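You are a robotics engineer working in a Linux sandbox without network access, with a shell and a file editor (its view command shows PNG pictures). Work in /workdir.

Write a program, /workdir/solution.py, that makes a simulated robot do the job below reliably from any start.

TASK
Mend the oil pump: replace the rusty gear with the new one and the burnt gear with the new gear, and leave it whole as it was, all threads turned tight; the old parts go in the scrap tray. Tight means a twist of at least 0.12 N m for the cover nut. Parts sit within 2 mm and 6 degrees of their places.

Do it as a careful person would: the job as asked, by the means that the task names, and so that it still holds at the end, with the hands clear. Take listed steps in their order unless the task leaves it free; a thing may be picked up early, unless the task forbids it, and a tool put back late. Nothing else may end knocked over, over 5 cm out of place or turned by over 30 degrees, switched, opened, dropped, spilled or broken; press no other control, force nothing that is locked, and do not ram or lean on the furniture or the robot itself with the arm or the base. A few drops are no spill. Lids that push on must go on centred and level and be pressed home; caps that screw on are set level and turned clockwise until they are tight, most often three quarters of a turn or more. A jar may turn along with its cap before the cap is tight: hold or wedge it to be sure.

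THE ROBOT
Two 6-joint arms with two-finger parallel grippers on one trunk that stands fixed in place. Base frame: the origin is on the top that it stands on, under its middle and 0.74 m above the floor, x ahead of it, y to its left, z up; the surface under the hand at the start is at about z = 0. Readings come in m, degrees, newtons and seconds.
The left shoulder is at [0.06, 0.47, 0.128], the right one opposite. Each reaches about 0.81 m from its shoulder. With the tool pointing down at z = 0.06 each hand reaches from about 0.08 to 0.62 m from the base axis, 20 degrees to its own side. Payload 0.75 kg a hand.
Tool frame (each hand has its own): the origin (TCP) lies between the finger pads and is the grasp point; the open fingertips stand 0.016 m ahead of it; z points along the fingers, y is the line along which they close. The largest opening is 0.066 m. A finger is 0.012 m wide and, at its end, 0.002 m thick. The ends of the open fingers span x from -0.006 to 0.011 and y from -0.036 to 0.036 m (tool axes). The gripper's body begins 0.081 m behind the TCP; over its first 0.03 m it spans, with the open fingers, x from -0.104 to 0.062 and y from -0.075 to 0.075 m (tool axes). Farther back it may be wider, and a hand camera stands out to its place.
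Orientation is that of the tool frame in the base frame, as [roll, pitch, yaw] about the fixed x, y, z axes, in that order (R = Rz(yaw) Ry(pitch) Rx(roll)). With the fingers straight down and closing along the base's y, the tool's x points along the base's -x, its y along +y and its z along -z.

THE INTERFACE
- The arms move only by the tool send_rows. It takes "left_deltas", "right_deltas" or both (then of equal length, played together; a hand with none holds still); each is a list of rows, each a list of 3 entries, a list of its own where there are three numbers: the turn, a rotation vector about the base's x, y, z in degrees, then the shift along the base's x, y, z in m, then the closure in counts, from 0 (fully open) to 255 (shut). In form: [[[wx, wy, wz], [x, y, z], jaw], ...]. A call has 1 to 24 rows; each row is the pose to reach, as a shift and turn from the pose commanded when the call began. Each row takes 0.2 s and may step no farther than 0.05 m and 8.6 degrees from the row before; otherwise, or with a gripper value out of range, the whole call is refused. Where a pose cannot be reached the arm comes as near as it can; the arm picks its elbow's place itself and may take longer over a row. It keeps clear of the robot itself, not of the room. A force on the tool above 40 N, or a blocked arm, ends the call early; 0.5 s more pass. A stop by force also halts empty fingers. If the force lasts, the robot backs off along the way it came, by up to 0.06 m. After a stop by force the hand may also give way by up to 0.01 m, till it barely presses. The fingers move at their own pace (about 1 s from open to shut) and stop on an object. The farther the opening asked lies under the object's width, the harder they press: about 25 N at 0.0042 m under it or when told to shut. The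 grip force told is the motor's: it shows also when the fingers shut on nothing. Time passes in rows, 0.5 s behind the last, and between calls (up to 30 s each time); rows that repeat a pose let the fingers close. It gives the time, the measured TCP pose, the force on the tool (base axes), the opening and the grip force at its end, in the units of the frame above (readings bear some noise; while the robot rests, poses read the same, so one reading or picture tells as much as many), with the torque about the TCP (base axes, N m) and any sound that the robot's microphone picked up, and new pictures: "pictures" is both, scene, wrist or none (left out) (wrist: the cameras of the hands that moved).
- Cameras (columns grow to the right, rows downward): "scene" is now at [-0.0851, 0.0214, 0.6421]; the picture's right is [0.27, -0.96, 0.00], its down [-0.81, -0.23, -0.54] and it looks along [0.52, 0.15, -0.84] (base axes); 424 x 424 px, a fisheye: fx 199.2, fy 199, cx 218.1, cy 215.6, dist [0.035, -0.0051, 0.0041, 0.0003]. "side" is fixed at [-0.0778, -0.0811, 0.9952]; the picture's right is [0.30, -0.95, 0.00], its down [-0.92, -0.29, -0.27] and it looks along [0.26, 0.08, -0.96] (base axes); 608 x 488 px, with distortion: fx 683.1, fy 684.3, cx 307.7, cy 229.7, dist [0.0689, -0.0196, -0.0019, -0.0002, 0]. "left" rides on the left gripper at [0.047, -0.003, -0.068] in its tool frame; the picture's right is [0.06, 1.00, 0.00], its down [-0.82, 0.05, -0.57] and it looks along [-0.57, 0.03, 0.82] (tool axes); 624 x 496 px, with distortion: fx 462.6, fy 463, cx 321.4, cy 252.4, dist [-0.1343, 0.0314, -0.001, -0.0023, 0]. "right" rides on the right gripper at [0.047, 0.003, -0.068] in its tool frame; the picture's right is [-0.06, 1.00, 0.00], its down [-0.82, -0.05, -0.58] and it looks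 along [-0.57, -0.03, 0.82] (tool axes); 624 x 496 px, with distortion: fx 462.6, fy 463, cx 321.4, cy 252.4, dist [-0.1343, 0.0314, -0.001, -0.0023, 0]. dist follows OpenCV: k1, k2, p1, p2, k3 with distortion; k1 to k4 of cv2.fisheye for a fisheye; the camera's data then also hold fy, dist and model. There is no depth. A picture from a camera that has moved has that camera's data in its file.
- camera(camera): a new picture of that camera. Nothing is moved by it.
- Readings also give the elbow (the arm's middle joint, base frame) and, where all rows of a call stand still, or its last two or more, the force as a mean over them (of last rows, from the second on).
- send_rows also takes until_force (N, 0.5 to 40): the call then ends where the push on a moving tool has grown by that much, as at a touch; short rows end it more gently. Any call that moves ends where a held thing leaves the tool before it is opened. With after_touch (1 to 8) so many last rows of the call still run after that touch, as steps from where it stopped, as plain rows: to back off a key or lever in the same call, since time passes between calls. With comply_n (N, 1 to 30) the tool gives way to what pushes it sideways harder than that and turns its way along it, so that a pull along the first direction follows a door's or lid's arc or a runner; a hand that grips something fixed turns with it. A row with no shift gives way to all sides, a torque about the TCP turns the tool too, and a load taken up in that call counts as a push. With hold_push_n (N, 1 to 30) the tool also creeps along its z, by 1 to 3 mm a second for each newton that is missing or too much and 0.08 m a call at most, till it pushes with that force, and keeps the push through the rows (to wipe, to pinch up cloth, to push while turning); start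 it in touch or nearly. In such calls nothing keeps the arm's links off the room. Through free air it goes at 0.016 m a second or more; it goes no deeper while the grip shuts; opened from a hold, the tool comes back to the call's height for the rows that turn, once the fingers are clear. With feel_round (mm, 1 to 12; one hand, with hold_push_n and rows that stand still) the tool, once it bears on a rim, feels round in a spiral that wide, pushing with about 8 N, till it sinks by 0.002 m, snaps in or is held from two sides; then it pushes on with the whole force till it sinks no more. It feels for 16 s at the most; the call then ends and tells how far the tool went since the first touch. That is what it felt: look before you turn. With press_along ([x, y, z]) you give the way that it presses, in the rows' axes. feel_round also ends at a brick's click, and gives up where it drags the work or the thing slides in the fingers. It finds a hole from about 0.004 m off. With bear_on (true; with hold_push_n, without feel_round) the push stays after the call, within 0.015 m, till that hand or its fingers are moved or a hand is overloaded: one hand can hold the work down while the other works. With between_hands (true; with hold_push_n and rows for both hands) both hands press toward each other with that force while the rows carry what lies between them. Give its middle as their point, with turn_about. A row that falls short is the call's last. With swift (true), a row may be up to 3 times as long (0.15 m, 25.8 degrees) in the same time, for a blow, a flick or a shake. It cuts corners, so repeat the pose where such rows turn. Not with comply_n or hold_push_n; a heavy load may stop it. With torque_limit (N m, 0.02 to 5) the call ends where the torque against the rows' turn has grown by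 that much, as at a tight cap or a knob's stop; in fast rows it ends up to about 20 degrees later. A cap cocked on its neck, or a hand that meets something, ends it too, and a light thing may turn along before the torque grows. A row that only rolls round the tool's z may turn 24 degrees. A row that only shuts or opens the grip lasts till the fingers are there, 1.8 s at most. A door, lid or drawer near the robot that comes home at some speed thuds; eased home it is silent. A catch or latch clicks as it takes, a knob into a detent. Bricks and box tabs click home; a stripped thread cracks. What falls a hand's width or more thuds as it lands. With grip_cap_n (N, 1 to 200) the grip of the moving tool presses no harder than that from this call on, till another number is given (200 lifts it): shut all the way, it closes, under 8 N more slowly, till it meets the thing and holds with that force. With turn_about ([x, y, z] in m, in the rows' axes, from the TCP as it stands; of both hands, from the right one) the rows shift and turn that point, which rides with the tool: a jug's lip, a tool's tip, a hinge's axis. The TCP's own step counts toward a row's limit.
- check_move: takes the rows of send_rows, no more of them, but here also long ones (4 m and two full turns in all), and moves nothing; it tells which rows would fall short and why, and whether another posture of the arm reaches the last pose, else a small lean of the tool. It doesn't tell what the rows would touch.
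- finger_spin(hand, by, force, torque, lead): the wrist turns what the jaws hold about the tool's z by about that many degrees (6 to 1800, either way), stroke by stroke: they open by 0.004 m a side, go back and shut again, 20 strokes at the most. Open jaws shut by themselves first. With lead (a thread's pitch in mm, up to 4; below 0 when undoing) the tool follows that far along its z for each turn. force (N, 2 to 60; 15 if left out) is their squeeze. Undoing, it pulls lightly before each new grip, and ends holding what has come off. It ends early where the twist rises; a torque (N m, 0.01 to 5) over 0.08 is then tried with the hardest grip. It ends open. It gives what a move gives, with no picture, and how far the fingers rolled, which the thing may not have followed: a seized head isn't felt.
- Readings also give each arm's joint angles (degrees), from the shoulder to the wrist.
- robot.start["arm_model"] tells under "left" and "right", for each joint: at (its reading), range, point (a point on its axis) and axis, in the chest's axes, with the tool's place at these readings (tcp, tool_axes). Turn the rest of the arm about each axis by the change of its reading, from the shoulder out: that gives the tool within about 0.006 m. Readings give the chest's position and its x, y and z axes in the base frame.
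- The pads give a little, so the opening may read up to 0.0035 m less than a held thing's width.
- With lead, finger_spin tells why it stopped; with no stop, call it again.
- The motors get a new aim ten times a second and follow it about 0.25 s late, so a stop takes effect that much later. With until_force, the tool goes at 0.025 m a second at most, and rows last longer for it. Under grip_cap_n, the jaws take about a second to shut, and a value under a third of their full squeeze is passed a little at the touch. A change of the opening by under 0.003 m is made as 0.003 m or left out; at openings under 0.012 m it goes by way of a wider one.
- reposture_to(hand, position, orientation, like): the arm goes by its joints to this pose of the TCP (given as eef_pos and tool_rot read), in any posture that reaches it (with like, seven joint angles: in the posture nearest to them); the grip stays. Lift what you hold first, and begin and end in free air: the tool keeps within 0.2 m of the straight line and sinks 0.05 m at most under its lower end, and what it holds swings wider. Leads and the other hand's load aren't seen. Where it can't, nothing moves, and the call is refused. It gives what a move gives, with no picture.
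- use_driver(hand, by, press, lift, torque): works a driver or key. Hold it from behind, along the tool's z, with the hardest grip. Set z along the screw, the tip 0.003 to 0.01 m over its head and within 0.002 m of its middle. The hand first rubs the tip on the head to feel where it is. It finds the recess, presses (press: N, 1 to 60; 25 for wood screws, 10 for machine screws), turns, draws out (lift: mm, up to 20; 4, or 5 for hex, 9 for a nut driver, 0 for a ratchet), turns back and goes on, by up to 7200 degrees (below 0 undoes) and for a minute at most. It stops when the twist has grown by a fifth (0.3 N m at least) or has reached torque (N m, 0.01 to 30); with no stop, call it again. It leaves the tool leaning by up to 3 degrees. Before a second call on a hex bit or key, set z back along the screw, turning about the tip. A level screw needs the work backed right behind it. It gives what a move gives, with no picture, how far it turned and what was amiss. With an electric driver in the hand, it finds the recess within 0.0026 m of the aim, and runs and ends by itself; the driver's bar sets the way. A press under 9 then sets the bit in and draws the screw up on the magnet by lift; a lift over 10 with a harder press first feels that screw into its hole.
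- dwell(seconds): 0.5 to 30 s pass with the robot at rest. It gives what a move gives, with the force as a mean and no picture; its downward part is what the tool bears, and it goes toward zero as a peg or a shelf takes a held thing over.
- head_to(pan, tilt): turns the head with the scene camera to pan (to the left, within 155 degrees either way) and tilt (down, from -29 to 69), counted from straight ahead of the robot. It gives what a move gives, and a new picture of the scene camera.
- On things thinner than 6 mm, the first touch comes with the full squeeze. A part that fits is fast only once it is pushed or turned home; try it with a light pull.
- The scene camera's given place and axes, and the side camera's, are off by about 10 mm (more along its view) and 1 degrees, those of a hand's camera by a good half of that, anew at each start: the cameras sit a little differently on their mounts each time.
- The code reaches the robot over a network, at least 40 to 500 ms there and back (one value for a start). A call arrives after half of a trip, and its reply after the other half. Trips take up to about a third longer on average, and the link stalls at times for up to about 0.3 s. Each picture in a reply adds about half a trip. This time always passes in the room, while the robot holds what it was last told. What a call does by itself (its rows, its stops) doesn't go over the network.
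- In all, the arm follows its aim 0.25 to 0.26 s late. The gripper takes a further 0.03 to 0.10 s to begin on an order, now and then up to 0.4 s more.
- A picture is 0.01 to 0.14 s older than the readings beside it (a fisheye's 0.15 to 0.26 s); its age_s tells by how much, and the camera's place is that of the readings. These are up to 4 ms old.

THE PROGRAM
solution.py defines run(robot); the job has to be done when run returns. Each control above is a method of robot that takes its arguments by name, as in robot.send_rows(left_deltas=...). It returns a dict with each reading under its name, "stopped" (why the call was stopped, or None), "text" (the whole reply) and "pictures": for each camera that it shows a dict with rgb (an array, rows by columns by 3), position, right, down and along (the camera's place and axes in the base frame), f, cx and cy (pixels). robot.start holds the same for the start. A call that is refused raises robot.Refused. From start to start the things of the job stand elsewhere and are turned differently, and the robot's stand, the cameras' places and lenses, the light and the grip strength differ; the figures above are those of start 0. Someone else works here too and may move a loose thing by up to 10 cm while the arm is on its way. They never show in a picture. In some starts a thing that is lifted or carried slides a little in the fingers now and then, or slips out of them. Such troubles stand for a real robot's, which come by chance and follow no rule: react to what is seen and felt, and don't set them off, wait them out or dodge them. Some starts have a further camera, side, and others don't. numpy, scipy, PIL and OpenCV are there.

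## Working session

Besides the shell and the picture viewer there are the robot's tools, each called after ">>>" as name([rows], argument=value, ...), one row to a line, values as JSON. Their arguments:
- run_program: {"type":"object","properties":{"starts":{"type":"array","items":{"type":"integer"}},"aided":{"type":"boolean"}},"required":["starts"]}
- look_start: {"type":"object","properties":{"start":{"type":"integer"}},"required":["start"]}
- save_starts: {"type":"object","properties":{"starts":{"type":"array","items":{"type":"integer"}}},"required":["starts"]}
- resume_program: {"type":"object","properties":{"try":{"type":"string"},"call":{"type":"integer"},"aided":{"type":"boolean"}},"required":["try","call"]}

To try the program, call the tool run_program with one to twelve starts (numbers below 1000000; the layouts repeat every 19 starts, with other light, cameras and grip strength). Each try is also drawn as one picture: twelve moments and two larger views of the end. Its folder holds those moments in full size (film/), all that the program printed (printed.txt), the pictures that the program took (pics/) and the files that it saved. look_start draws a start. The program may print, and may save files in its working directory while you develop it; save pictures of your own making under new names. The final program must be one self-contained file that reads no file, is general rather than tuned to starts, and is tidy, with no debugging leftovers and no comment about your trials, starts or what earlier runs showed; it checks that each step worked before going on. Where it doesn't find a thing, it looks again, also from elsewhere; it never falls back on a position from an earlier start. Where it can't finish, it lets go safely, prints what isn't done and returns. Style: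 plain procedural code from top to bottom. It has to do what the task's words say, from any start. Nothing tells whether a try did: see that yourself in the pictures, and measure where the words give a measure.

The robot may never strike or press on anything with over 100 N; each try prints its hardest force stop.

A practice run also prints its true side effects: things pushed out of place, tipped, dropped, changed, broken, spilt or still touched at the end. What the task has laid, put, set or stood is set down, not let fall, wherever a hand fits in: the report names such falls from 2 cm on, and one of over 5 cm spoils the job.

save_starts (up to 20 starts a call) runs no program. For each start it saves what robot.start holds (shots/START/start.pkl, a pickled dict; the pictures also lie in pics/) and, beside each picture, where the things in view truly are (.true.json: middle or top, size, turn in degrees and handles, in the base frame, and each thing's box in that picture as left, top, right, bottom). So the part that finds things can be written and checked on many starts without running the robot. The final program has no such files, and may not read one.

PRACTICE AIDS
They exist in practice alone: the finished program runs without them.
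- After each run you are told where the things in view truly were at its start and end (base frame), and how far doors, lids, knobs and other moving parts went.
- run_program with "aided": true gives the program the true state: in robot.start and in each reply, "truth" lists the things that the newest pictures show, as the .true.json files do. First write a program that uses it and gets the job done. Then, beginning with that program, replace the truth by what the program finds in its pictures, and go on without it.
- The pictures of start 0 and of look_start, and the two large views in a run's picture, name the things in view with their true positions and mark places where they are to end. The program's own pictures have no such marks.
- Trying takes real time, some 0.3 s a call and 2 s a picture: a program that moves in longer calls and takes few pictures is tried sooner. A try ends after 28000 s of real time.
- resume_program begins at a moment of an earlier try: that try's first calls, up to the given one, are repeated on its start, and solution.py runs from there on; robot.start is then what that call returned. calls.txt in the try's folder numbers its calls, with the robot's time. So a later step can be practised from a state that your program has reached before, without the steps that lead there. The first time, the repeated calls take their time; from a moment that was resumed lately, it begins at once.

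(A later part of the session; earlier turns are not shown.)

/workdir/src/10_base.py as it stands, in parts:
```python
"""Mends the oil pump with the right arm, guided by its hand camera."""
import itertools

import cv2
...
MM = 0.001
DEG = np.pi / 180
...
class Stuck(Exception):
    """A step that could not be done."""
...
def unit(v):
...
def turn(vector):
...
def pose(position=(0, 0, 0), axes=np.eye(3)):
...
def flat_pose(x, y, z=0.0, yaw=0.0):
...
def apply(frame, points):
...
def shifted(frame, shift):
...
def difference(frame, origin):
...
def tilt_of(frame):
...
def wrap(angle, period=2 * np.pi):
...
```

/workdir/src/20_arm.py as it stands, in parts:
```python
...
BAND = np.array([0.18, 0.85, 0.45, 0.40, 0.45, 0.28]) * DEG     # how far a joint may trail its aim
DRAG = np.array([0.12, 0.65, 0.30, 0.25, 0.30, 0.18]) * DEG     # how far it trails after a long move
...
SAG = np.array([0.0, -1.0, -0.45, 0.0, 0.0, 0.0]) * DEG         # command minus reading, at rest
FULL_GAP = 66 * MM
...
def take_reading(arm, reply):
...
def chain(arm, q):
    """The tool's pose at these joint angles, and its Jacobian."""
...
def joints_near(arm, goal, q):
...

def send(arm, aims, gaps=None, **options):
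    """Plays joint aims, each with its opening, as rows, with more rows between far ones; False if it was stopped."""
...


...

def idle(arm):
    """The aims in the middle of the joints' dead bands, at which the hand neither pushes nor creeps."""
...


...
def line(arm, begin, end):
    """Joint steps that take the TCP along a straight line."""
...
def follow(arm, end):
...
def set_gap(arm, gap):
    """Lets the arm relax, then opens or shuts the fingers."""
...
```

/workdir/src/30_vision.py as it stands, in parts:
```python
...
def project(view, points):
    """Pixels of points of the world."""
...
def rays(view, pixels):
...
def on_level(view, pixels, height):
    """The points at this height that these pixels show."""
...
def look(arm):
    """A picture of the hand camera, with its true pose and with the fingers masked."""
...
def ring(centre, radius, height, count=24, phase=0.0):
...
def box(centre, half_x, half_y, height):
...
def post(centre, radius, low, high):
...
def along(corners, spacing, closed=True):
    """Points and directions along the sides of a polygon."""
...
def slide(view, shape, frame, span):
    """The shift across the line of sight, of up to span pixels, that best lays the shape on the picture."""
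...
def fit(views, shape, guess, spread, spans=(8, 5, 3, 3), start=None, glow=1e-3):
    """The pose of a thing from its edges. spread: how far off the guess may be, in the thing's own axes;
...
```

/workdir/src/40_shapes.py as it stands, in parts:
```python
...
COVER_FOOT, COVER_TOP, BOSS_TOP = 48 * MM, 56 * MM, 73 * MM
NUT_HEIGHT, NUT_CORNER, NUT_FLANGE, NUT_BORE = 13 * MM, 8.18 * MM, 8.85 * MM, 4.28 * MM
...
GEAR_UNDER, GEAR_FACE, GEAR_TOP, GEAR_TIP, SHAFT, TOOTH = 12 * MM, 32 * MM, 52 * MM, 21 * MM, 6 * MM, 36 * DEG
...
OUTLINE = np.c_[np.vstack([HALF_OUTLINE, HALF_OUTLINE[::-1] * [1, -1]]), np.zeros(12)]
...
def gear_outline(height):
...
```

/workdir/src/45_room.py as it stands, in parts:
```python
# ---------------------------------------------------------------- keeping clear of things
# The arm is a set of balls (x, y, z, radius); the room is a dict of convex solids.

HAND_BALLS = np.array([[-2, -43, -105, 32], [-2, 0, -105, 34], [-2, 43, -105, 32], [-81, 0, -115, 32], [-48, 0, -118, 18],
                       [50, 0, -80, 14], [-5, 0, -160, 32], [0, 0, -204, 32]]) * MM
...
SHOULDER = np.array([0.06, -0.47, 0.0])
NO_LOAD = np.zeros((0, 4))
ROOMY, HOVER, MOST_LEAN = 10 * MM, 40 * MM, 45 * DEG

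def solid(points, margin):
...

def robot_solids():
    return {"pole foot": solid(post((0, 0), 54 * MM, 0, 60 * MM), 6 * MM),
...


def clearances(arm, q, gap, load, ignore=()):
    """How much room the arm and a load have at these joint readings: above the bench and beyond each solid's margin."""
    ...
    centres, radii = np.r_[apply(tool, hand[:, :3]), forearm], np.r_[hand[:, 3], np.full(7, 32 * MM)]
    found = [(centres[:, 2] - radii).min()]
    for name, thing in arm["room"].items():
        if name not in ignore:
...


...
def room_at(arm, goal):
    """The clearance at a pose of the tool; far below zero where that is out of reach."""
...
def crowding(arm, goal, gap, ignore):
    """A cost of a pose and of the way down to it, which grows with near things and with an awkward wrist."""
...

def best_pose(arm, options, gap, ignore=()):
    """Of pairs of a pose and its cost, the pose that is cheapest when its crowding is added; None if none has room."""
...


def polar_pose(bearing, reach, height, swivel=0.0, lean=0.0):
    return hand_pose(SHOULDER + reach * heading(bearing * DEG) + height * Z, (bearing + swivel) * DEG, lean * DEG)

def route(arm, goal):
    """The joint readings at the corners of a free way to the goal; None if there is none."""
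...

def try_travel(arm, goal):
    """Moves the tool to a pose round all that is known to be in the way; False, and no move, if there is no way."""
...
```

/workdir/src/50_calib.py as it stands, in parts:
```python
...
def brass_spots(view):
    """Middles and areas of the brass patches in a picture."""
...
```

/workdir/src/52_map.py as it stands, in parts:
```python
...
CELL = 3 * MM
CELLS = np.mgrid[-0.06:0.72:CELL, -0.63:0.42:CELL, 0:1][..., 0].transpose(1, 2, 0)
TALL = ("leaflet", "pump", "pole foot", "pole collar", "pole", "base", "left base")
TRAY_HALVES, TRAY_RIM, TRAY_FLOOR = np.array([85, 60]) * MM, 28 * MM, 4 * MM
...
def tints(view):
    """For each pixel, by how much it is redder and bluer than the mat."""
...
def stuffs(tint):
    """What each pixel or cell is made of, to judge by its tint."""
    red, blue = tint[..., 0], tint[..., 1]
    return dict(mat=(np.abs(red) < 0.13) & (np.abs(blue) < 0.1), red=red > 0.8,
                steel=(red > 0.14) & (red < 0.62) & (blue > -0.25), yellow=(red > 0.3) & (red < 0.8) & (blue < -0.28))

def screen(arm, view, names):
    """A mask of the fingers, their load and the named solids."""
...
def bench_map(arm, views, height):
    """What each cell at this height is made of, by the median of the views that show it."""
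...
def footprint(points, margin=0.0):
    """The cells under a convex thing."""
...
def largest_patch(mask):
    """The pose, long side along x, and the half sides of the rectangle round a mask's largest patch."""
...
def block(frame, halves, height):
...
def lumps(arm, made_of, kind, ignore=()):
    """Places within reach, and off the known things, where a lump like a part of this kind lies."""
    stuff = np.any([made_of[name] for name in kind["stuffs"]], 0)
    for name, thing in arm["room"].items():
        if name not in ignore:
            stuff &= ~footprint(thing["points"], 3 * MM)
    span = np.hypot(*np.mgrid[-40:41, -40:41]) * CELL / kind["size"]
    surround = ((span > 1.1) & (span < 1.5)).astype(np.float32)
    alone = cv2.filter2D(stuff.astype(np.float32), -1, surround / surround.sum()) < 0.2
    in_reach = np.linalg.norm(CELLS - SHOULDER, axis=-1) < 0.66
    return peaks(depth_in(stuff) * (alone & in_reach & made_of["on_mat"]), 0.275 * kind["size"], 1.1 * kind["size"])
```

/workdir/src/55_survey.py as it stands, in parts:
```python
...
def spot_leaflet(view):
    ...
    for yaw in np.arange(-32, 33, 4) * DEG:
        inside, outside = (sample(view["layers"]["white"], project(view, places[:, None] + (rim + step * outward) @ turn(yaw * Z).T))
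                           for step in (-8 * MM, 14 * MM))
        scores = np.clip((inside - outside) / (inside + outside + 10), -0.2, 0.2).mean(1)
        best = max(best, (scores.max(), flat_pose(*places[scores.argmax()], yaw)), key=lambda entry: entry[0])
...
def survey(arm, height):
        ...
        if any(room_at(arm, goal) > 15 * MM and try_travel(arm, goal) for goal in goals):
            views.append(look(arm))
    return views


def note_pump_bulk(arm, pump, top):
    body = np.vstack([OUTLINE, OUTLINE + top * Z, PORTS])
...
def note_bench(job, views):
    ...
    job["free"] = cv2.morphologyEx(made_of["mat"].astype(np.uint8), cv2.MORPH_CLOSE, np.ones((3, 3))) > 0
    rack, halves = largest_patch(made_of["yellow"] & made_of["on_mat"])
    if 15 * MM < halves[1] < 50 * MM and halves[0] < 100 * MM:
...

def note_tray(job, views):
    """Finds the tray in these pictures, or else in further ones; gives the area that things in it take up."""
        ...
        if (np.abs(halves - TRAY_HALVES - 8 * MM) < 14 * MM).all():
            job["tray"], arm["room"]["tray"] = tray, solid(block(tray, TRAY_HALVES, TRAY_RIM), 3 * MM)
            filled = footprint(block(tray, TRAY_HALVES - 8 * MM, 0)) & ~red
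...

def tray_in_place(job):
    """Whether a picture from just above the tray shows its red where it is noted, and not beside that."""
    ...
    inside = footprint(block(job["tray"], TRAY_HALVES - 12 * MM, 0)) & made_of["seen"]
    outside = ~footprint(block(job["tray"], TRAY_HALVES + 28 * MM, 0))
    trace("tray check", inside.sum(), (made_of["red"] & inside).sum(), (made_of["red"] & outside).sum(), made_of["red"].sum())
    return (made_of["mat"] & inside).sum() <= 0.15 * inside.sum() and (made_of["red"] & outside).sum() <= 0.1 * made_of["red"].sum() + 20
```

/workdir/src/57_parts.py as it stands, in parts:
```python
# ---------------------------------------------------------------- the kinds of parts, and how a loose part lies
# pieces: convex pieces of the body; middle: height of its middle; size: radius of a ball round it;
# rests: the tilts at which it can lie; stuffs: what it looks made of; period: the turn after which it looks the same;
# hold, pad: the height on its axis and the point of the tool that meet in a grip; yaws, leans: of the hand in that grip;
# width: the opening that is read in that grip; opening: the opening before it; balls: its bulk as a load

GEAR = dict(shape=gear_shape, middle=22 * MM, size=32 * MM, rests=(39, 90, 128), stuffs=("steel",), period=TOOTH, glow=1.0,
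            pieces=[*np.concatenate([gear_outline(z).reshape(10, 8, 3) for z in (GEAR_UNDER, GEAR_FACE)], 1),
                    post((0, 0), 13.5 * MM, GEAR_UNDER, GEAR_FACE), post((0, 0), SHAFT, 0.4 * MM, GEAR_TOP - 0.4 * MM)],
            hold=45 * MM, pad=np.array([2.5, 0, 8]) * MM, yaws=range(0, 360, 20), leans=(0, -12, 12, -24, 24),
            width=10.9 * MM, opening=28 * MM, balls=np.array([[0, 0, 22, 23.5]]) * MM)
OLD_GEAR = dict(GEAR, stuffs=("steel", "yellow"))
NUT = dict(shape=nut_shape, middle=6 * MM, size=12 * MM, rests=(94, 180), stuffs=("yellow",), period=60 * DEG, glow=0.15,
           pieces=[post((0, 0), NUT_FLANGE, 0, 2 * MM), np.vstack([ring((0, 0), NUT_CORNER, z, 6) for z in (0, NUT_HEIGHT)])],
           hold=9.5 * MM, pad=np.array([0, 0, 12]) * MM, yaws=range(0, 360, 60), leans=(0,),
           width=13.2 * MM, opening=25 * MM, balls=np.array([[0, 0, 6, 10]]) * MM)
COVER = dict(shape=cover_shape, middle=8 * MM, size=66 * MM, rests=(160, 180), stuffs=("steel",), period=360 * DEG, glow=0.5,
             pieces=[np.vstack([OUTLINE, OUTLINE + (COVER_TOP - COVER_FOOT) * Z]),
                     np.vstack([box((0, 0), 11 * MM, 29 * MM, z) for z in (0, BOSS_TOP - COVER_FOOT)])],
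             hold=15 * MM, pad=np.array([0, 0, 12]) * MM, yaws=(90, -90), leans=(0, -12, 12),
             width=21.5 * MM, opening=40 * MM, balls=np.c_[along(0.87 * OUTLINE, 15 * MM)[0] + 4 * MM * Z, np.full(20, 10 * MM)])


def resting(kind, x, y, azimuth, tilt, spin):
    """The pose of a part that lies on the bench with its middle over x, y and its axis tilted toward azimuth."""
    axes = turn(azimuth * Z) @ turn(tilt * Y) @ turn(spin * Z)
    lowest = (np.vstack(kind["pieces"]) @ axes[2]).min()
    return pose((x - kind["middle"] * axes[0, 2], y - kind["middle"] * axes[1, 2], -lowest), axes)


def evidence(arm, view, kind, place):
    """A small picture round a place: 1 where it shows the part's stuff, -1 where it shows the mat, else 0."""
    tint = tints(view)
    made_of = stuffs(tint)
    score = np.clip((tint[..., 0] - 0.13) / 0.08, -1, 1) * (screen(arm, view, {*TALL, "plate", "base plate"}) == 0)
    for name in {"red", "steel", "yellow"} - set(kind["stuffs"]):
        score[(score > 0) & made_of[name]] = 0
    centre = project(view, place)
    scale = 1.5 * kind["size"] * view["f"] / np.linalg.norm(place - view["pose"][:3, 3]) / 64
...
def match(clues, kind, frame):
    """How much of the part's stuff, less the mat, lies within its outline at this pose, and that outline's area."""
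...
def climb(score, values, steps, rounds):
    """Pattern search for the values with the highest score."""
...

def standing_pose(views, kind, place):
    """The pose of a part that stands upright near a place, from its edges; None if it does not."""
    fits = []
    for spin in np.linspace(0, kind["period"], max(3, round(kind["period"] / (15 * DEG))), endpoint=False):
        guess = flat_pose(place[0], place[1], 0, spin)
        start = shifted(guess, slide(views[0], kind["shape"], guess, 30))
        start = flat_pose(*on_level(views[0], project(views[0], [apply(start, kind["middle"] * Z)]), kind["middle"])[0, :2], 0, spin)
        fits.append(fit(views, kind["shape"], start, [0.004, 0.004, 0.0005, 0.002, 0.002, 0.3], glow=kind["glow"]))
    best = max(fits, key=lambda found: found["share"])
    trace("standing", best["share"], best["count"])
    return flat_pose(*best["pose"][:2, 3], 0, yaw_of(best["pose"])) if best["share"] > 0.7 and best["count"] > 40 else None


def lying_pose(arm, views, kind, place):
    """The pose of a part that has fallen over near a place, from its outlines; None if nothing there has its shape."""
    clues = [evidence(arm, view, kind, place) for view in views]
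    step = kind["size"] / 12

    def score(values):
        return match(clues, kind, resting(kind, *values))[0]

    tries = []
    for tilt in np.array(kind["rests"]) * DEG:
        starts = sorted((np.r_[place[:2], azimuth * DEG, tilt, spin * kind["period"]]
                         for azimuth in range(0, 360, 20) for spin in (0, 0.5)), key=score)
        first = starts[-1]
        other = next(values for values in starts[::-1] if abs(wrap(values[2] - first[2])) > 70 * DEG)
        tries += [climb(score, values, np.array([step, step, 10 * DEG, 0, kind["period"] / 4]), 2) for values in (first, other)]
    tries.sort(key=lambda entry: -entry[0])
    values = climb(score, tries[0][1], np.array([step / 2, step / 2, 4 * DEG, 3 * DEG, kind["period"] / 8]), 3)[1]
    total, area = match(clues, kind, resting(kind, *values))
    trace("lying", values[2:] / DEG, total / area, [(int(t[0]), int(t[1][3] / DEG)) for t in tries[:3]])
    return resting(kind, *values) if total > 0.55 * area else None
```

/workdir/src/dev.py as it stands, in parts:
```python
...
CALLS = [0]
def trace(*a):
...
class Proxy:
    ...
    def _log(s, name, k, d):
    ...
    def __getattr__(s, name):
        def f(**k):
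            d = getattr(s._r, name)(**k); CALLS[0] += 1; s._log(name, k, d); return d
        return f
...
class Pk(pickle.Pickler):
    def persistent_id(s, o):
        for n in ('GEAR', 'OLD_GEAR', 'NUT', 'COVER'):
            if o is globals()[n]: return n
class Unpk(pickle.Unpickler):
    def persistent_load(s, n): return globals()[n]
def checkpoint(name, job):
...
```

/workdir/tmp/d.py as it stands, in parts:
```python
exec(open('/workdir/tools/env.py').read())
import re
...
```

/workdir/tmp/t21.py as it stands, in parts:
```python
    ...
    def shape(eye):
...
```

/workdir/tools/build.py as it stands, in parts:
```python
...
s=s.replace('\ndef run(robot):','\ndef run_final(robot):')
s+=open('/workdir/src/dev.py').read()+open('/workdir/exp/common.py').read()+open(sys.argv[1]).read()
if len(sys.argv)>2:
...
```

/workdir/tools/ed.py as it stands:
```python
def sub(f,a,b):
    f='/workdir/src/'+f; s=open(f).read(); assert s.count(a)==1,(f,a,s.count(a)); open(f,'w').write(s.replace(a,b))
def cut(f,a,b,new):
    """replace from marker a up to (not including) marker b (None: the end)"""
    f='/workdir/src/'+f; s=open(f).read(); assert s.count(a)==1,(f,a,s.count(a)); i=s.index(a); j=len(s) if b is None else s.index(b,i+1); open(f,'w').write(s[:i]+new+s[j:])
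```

View /workdir/tmp/a.png

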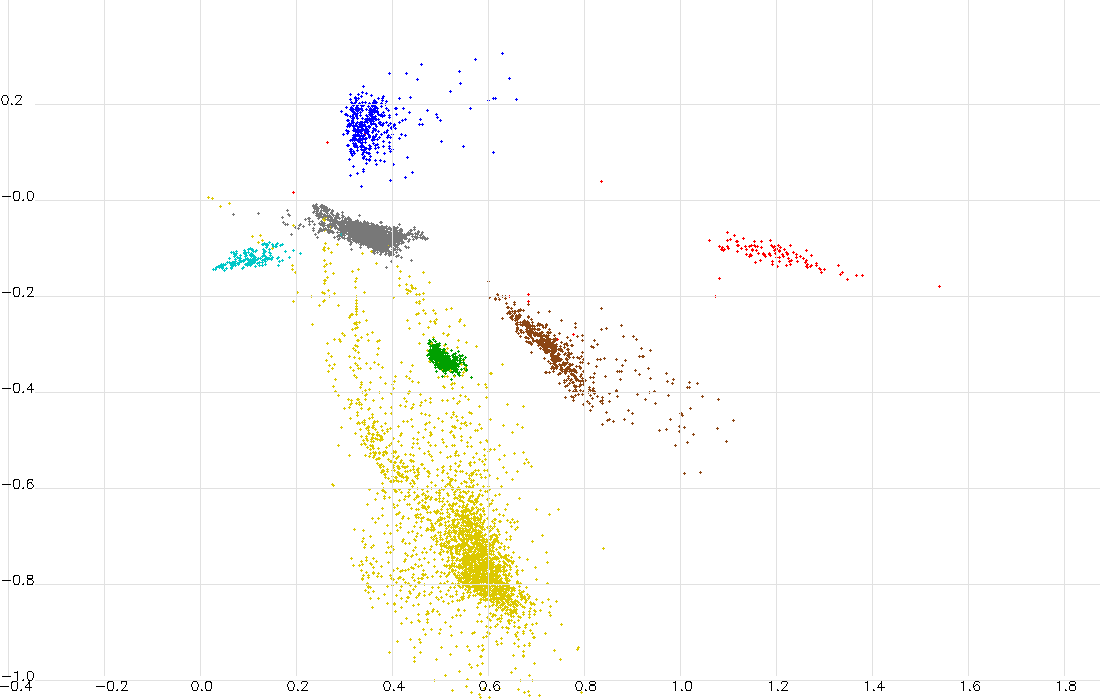

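```bash
cd /workdir && cp -r src src_v1 && python3 - <<'E'
exec(open('/workdir/tools/ed.py').read())
sub('10_base.py','import itertools\n','import heapq\nimport itertools\n')
# ---- arm
cut('20_arm.py','def send(arm','def idle(arm)','''def rows_for(arm, aims, gaps):
    """The rows that lead from the present aim through these aims and openings."""
    origin, rows, swing = chain(arm, arm["aim"])[0], [], np.zeros(3)
    for aim, gap in zip(aims, gaps):
        change = difference(chain(arm, aim)[0], origin)
        swing = min(change[3:], change[3:] - 2 * np.pi * unit(change[3:]), key=lambda way: np.linalg.norm(way - swing))
        rows.append([np.degrees(swing).tolist(), change[:3].tolist(), round(255 * (1 - gap / FULL_GAP))])
    return {arm["hand"] + "_deltas": rows}


def send(arm, aims, gaps=None, **options):
    """Plays joint aims, each with its opening, with more rows between far ones; False if the arm stopped or fell short."""
    steps = []
    for begin, end, gap in zip([arm["aim"], *aims], aims, gaps or [arm["asked"]] * len(aims)):
        change = difference(chain(arm, end)[0], chain(arm, begin)[0])
        limit = 22 * DEG if np.abs(end - begin)[:5].max() < 1e-9 else 7.5 * DEG
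        count = int(max(np.linalg.norm(change[:3]) / 0.044, np.linalg.norm(change[3:]) / limit,
                        np.abs(end - begin).max() / 22 / DEG)) + 1
        steps += [(begin + (end - begin) * (k + 1) / count, min(gap, FULL_GAP)) for k in range(count)]
    for first in range(0, len(steps), 24):
        batch = steps[first:first + 24]
        take_reading(arm, arm["robot"].send_rows(**rows_for(arm, *zip(*batch)), **options))
        arm["aim"], arm["asked"] = batch[-1]
        if arm["reply"]["stopped"] or "out of reach" in arm["reply"]["text"]:
            arm["aim"] = arm["q"] if arm["reply"]["stopped"] else idle(arm)
            trace("TEXT halted", arm["reply"]["text"][-300:])
            return False
    return True


def move(arm, aims):
    """Plays aims in free air, and learns from the lag where the middle of each joint's dead band lies."""
    before = arm["q"]
    if not send(arm, aims):
        raise Stuck(arm["reply"]["stopped"] or "the arm fell short of a pose")
    lag, travel = arm["aim"] - arm["q"], arm["q"] - before
    if (np.abs(lag - arm["rest"]) > BAND + 0.7 * DEG).any(): trace("  LAG", (lag - arm["rest"]) / DEG, arm["reply"][arm["hand"] + "_ft_force"])
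    rest = np.where(np.abs(travel) > 1.5 * DEG, 0.4 * arm["rest"] + 0.6 * (lag - np.sign(travel) * DRAG), arm["rest"])
    arm["rest"] = np.clip(rest, lag - BAND, lag + BAND)


''')
# ---- room
sub('45_room.py','''NO_LOAD = np.zeros((0, 4))
''','''GUARD_BALLS = np.array([[-2.5, 33, -11, 134], [-2.5, -33, -11, 134], [27, 53, -38, 117], [27, -53, -38, 117]]) * MM
NO_LOAD = np.zeros((0, 4))
''')
sub('45_room.py','''# The arm is a set of balls (x, y, z, radius); the room is a dict of convex solids.
''','''# The arm is a set of balls (x, y, z, radius); the room is a dict of convex solids.
# The robot's own guard keeps the arm's foot out of the guard balls, which ride on the commanded pose.
''')
sub('45_room.py','''    found = [(centres[:, 2] - radii).min()]
''','''    guards = apply(chain(arm, q + SAG)[0], GUARD_BALLS[:, :3]) - SHOULDER - 19 * MM * Z
    found = [(centres[:, 2] - radii).min(), 0.4 * (np.linalg.norm(guards, axis=1) - GUARD_BALLS[:, 3]).min()]
''')
cut('45_room.py','def best_pose','def polar_pose','''def ranked(arm, options, gap, ignore):
    """Of pairs of a pose and its cost, the poses that have room, in the order of cost and crowding together."""
    queue = sorted((cost, index, False) for index, (_, cost) in enumerate(options))
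    while queue and queue[0][0] < np.inf:
        cost, index, complete = heapq.heappop(queue)
        if complete:
            yield options[index][0]
        else:
            heapq.heappush(queue, (cost + crowding(arm, options[index][0], gap, ignore), index, True))


''')
cut('45_room.py','def try_travel',None,'''def permitted(arm, corners):
    """Whether the robot's own guard lets the arm pass along these corners."""
    way = np.vstack([line(arm, a, b) for a, b in zip([arm["q"], *corners], corners)])
    way = way[np.unique(np.linspace(0, len(way) - 1, 24).round().astype(int))]
    text = arm["robot"].check_move(**rows_for(arm, way + arm["rest"], [arm["asked"]] * len(way)))["text"]
    if "every row" not in text: trace("CHECK", text[:200])
    return "robot's body" not in text


def try_travel(arm, goal, beyond=None):
    """Moves the tool to a pose round all that is in the way; False, and no move, if it can't get there or on to beyond."""
    corners = route(arm, goal) if room_at(arm, goal) >= 0 else None
    if corners is None or not permitted(arm, corners if beyond is None else [*corners, joints_near(arm, beyond, corners[-1])]):
        return False
    for q in corners:
        follow(arm, q)
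    return True


def travel(arm, goal):
    if not try_travel(arm, goal):
        raise Stuck("there is no free way for the arm")


def approach(arm, options, gap, height, ignore=()):
    """Takes the tool to a height above the best of these poses that it can get to; gives that pose, or None."""
    for goal in itertools.islice(ranked(arm, options, gap, ignore), 20):
        if try_travel(arm, shifted(goal, height * Z), shifted(goal, 3 * MM * unit(SHOULDER - goal[:3, 3]))):
            return goal
    return None


''')
# ---- map
cut('52_map.py','    return dict(mat=(np.abs(red)','def screen','''    return {name: (red > reds[0]) & (red < reds[1]) & (blue > blues[0]) & (blue < blues[1]) for name, (reds, blues) in TINTS.items()}


''')
sub('52_map.py','''TRAY_HALVES, TRAY_RIM''','''TINTS = dict(mat=((-0.13, 0.13), (-0.1, 0.1)), steel=((0.14, 0.6), (-0.22, 0.04)), burnt=((0.14, 0.7), (0.04, 0.4)),
             rust=((0.62, 1.1), (-0.5, -0.21)), brass=((0.22, 0.85), (-2, -0.41)), wood=((0.35, 0.61), (-0.41, -0.25)),
             red=((0.8, 3), (-0.3, 0.2)))       # for each stuff, the spans of its red and its blue tint
TRAY_HALVES, TRAY_RIM''')
sub('52_map.py','''    stuff = np.any([made_of[name] for name in kind["stuffs"]], 0)
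''','''    stuff = made_of[kind["stuff"]].copy()
''')
sub('52_map.py','''0.275 * kind["size"], 1.1 * kind["size"])
''','''0.275 * kind["size"], 1.1 * kind["size"])


def brass_places(arm, views):
    """Places off the known things where lines of sight to brass patches meet, the best confirmed first."""
    lines = [(view["pose"][:3, 3], unit(rays(view, spot[:2])[0])) for view in views for spot in brass_spots(view)]
    eyes, ways = np.reshape([(eye, way) for eye, way in lines if way[2] < -0.3], (-1, 2, 3)).transpose(1, 0, 2)
    points = np.vstack([eyes + ways * (height - eyes[:, 2:]) / ways[:, 2:] for height in np.arange(6, 76, 2) * MM])
    apart = np.linalg.norm(np.cross(points[:, None] - eyes, ways), axis=2)
    votes = np.exp(-(apart / (4 * MM)) ** 2).sum(1) + 0.7 * (points[:, 2] < 7 * MM)
    for name, thing in arm["room"].items():
        if name == "leaflet" or name.startswith("nut"):
            votes[outside(thing, points) < 5 * MM] = 0
    places = []
    while votes.max(initial=0) > 1.5:
        places.append(points[votes.argmax()])
        votes[(apart[:, apart[votes.argmax()] < 6 * MM] < 6 * MM).any(1)] = 0
    return [place for place in places if np.linalg.norm(place - SHOULDER) < 0.66]
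''')
sub('45_room.py','''def robot_solids():''','''def outside(thing, points):
    """How far points lie outside a solid, at the least."""
    return (points @ thing["planes"][:, :3].T + thing["planes"][:, 3]).max(-1)


def robot_solids():''')
sub('45_room.py','''    for name, thing in arm["room"].items():
        if name not in ignore:
            apart = (centres @ thing["planes"][:, :3].T + thing["planes"][:, 3]).max(1)
            found.append((apart - radii).min() - thing["margin"])
''','''    found += [(outside(thing, centres) - radii).min() - thing["margin"] for name, thing in arm["room"].items() if name not in ignore]
''')
sub('55_survey.py','made_of["yellow"]','made_of["wood"]')
cut('55_survey.py','def note_tray','def tray_in_place','''def open_wide(arm):
    """Opens empty fingers fully, which clears the camera's view, if there is room for that."""
    if not len(arm["load"]) and arm["asked"] < FULL_GAP and clearances(arm, arm["q"], FULL_GAP, NO_LOAD).min() > 0:
        set_gap(arm, FULL_GAP)


def note_tray(job, views):
    """Finds the tray in these pictures, or else in further ones; gives the pictures."""
    arm = job["arm"]
    likely = np.degrees(np.arctan2(*(job["tray"][:3, 3] - SHOULDER)[1::-1])) if "tray" in job else 78
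    further = [(likely + swing, reach, lean) for swing in (0, 10, -10, -20, 20) for reach, lean in ((0.5, 8), (0.54, 22))]
    while True:
        red = bench_map(arm, views, 0.6 * TRAY_RIM)["red"] if views else np.zeros(CELLS.shape[:2], bool)
        tray, halves = largest_patch(red)
        trace("tray", None if tray is None else tray[:2, 3] * 1e3, halves * 1e3, len(views))
        if (np.abs(halves - TRAY_HALVES - 8 * MM) < 14 * MM).all():
            job["tray"], arm["room"]["tray"] = tray, solid(block(tray, TRAY_HALVES, TRAY_RIM), 3 * MM)
            return views
        if not further:
            raise Stuck("the scrap tray is not to be found")
        bearing, reach, lean = further.pop(0)
        if try_travel(arm, polar_pose(bearing, reach, 0.2, 0, lean)):
            open_wide(arm)
            views = [*views, look(arm)]


def in_tray(job, gear):
    """Whether fresh pictures show an old gear in the scrap tray."""
    views = note_tray(job, [])
    inside = footprint(block(job["tray"], TRAY_HALVES, 0))
    areas = [(bench_map(job["arm"], [view], 25 * MM)[gear["kind"]["stuff"]] & inside).sum() * CELL ** 2 for view in views]
    trace("in tray", gear["name"], np.array(areas) * 1e6)
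    return max(areas) > 350 * MM ** 2


''')
sub('55_survey.py','''    outside = ~footprint(block(job["tray"], TRAY_HALVES + 28 * MM, 0))
''','''    beside = ~footprint(block(job["tray"], TRAY_HALVES + 28 * MM, 0))
''')
s=open('/workdir/src/55_survey.py').read(); s=s.replace('made_of["red"] & outside','made_of["red"] & beside').replace('''        inside, outside = (sample''','''        inner, outer = (sample''').replace('(inside - outside) / (inside + outside + 10)','(inner - outer) / (inner + outer + 10)').replace('''                           for step in (-8 * MM, 14 * MM))''','''                        for step in (-8 * MM, 14 * MM))''')
s=s.replace('''            views.append(look(arm))
    return views


def note_pump_bulk''','''            open_wide(arm)
            views.append(look(arm))
    return views


def note_pump_bulk''')
open('/workdir/src/55_survey.py','w').write(s)
# ---- parts
cut('57_parts.py','# pieces: convex','def evidence','''# pieces: convex pieces of the body; middle: height of its middle; size: radius of a ball round it;
# rests: the tilts at which it can lie; rights: the tilt from which it falls upright; stuff: what it looks made of;
# period: the turn after which it looks the same; hold, pad: the height on its axis and the point of the tool that meet in a grip;
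# yaws, leans: of the hand in that grip; slant, offset: how askew and off centre it may be held for fitting;
# ends: the heights on its axis where it is gripped when it lies; width, widest: the opening that is read in a good grip
# and in any grip; opening: the opening before a grip; face: the height of its face under the fingertips; balls: its bulk

GEAR = dict(shape=gear_shape, middle=22 * MM, size=32 * MM, rests=(39, 90, 128), rights=4, stuff="steel", period=TOOTH, glow=1.0,
            pieces=[*np.concatenate([gear_outline(z).reshape(10, 8, 3) for z in (GEAR_UNDER, GEAR_FACE)], 1),
                    post((0, 0), 13.5 * MM, GEAR_UNDER, GEAR_FACE), post((0, 0), SHAFT, 0.4 * MM, GEAR_TOP - 0.4 * MM)],
            hold=45 * MM, pad=np.array([2.5, 0, 8]) * MM, yaws=range(0, 360, 15), leans=(0, -12, 12, -24, 24, -36, 36),
            slant=15 * DEG, offset=8 * MM, ends=(44 * MM, 3.5 * MM), width=10.9 * MM, widest=13.1 * MM, opening=28 * MM,
            face=GEAR_FACE, balls=np.array([[0, 0, 22, 23.5]]) * MM)
RUSTY_GEAR, BURNT_GEAR = dict(GEAR, stuff="rust"), dict(GEAR, stuff="burnt")
NUT = dict(shape=nut_shape, middle=6 * MM, size=12 * MM, rests=(94, 180), rights=24, stuff="brass", period=60 * DEG, glow=0.15,
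           pieces=[post((0, 0), NUT_FLANGE, 0, 2 * MM), np.vstack([ring((0, 0), NUT_CORNER, z, 6) for z in (0, NUT_HEIGHT)])],
           hold=9.5 * MM, pad=np.array([0, 0, 12]) * MM, yaws=range(0, 360, 60), leans=(0, -24, 24),
           slant=6 * DEG, offset=2.2 * MM, ends=(8 * MM, 3 * MM), width=13.2 * MM, widest=18.5 * MM, opening=25 * MM,
           balls=np.array([[0, 0, 6, 10]]) * MM)
COVER = dict(shape=cover_shape, middle=8 * MM, size=66 * MM, rests=(160, 180), rights=4, stuff="steel", period=360 * DEG, glow=0.5,
             pieces=[np.vstack([OUTLINE, OUTLINE + (COVER_TOP - COVER_FOOT) * Z]),
                     np.vstack([box((0, 0), 11 * MM, 29 * MM, z) for z in (0, BOSS_TOP - COVER_FOOT)])],
             hold=15 * MM, pad=np.array([0, 0, 12]) * MM, yaws=(90, -90), leans=(0, -12, 12, -24, 24),
             slant=15 * DEG, offset=12 * MM, ends=(), width=21.5 * MM, widest=23.7 * MM, opening=40 * MM,
             face=COVER_TOP - COVER_FOOT, balls=np.c_[along(0.87 * OUTLINE, 15 * MM)[0] + 4 * MM * Z, np.full(20, 10 * MM)])


def resting(kind, x, y, level, azimuth, tilt, spin):
    """The pose of a part that lies on a level with its middle over x, y and its axis tilted toward azimuth."""
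    axes = turn(azimuth * Z) @ turn(tilt * Y) @ turn(spin * Z)
    lowest = (np.vstack(kind["pieces"]) @ axes[2]).min()
    return pose((x - kind["middle"] * axes[0, 2], y - kind["middle"] * axes[1, 2], level - lowest), axes)


''')
cut('57_parts.py','    """A small picture round a place','    centre = project(view, place)','''    """A small picture round a place: 1 where it shows the part's stuff, -1 where it shows the mat, else about 0."""
    tint = tints(view)
    score = np.clip((tint[..., 0] - 0.13) / 0.08, -1, 1)
    score[(score > 0) & ~stuffs(tint)[kind["stuff"]]] = -0.3
    score *= screen(arm, view, () if kind is NUT else (*TALL, "plate", "base plate")) == 0
''')
cut('57_parts.py','def standing_pose',None,'''def standing_pose(views, kind, place):
    """The pose of a part that stands near a place, on the bench or on something, from its edges; None if it does not."""
    level = place[2] - kind["middle"]
    for rise, tilt in ((0.5 * MM, 0.002), (6 * MM, 0.12))[int(level > 1 * MM):]:
        fits = []
        for spin in np.linspace(0, kind["period"], max(3, round(kind["period"] / (15 * DEG))), endpoint=False):
            guess = flat_pose(place[0], place[1], level, spin)
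            start = shifted(guess, slide(views[0], kind["shape"], guess, 30))
            start = flat_pose(*on_level(views[0], project(views[0], [apply(start, kind["middle"] * Z)]), place[2])[0, :2], level, spin)
            fits.append(fit(views, kind["shape"], start, [0.004, 0.004, rise, tilt, tilt, 0.3], glow=kind["glow"]))
        best = max(fits, key=lambda found: found["share"])
        trace("standing", best["share"], best["count"], best["pose"][2, 3] * 1e3, tilt_of(best["pose"]) / DEG)
        if best["share"] > 0.7 and best["count"] > 40 and tilt_of(best["pose"]) < UPRIGHT:
            return best["pose"]
    return None


def lying_pose(arm, views, kind, place):
    """The pose of a part that has fallen over near a place, from its outlines; None if nothing there has its shape."""
    clues = [evidence(arm, view, kind, place) for view in views]
    step, level = kind["size"] / 12, place[2] - kind["middle"]
    rise = 2 * MM * (level > 1 * MM)

    def score(values):
        return match(clues, kind, resting(kind, *values))[0]

    tries = []
    for tilt in np.array(kind["rests"]) * DEG:
        starts = sorted((np.r_[place[:2], level, azimuth * DEG, tilt, spin * kind["period"]]
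                         for azimuth in range(0, 360, 20) for spin in (0, 0.5)), key=score)
        first = starts[-1]
        other = next(values for values in starts[::-1] if abs(wrap(values[3] - first[3])) > 70 * DEG)
        tries += [climb(score, values, np.array([step, step, rise, 10 * DEG, 0, kind["period"] / 4]), 2) for values in (first, other)]
    tries.sort(key=lambda entry: -entry[0])
    values = climb(score, tries[0][1], np.array([step / 2, step / 2, rise / 2, 4 * DEG, 3 * DEG, kind["period"] / 8]), 3)[1]
    total, area = match(clues, kind, resting(kind, *values))
    trace("lying", values[3:] / DEG, values[2] * 1e3, total / area, [(int(t[0]), int(t[1][4] / DEG)) for t in tries[:3]])
    return resting(kind, *values) if total > 0.55 * area else None


''')
sub('57_parts.py','''

GEAR = dict(''','''

UPRIGHT = 18 * DEG
GEAR = dict(''')
s=open('/workdir/src/dev.py').read().replace("('GEAR', 'OLD_GEAR', 'NUT', 'COVER')","('GEAR', 'RUSTY_GEAR', 'BURNT_GEAR', 'NUT', 'COVER')").replace("def persistent_load(s, n): return globals()[n]","def persistent_load(s, n): return globals().get(n, RUSTY_GEAR)")
s=s.replace("            d = getattr(s._r, name)(**k); CALLS[0] += 1; s._log(name, k, d); return d","            d = getattr(s._r, name)(**k); CALLS[0] += 1; s._log(name, k, d); return d")
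open('/workdir/src/dev.py','w').write(s)
s=open('/workdir/tools/env.py').read().replace("return globals()[n]","return globals().get(n, RUSTY_GEAR)"); open('/workdir/tools/env.py','w').write(s)
E
grep -n "check_move" runs/021_start8/calls.txt | head -3; head -8 runs/021_start8/calls.txt | cut -c1-150
```

```text
5:5 6.9 s check_move
6:6 7.3 s check_move
7:7 7.6 s check_move
1 1.9 s send_rows
2 3.2 s send_rows
3 5.3 s send_rows
4 6.5 s send_rows
5 6.9 s check_move
6 7.3 s check_move
7 7.6 s check_move
8 8.0 s check_move
```

```bash
cd /workdir && ls src src_v1 tools exp && wc -l src/*.py
```

```text
exp:
common.py
e1.py
e10.py
e2.py
e3.py
e4.py
e5.py
e6.py
e7.py
e8.py
e9.py
full.py
probe.py
t1.py

src:
10_base.py
20_arm.py
30_vision.py
40_shapes.py
45_room.py
50_calib.py
52_map.py
55_survey.py
57_parts.py
60_handle.py
65_job.py
dev.py

src_v1:
10_base.py
20_arm.py
30_vision.py
40_shapes.py
45_room.py
50_calib.py
52_map.py
55_survey.py
57_parts.py
60_handle.py
65_job.py
dev.py

tools:
an.py
ba.py
ba2.py
build.py
ed.py
env.py
fing.py
kin1.py
lib0.py
lm.py
mont.py
o2.py
sfm.py
table.py
tr.sh
vis0.py
   91 src/10_base.py
  281 src/20_arm.py
  217 src/30_vision.py
   95 src/40_shapes.py
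  154 src/45_room.py
  109 src/50_calib.py
  136 src/52_map.py
  145 src/55_survey.py
  131 src/57_parts.py
  251 src/60_handle.py
  311 src/65_job.py
   64 src/dev.py
 1985 total
```

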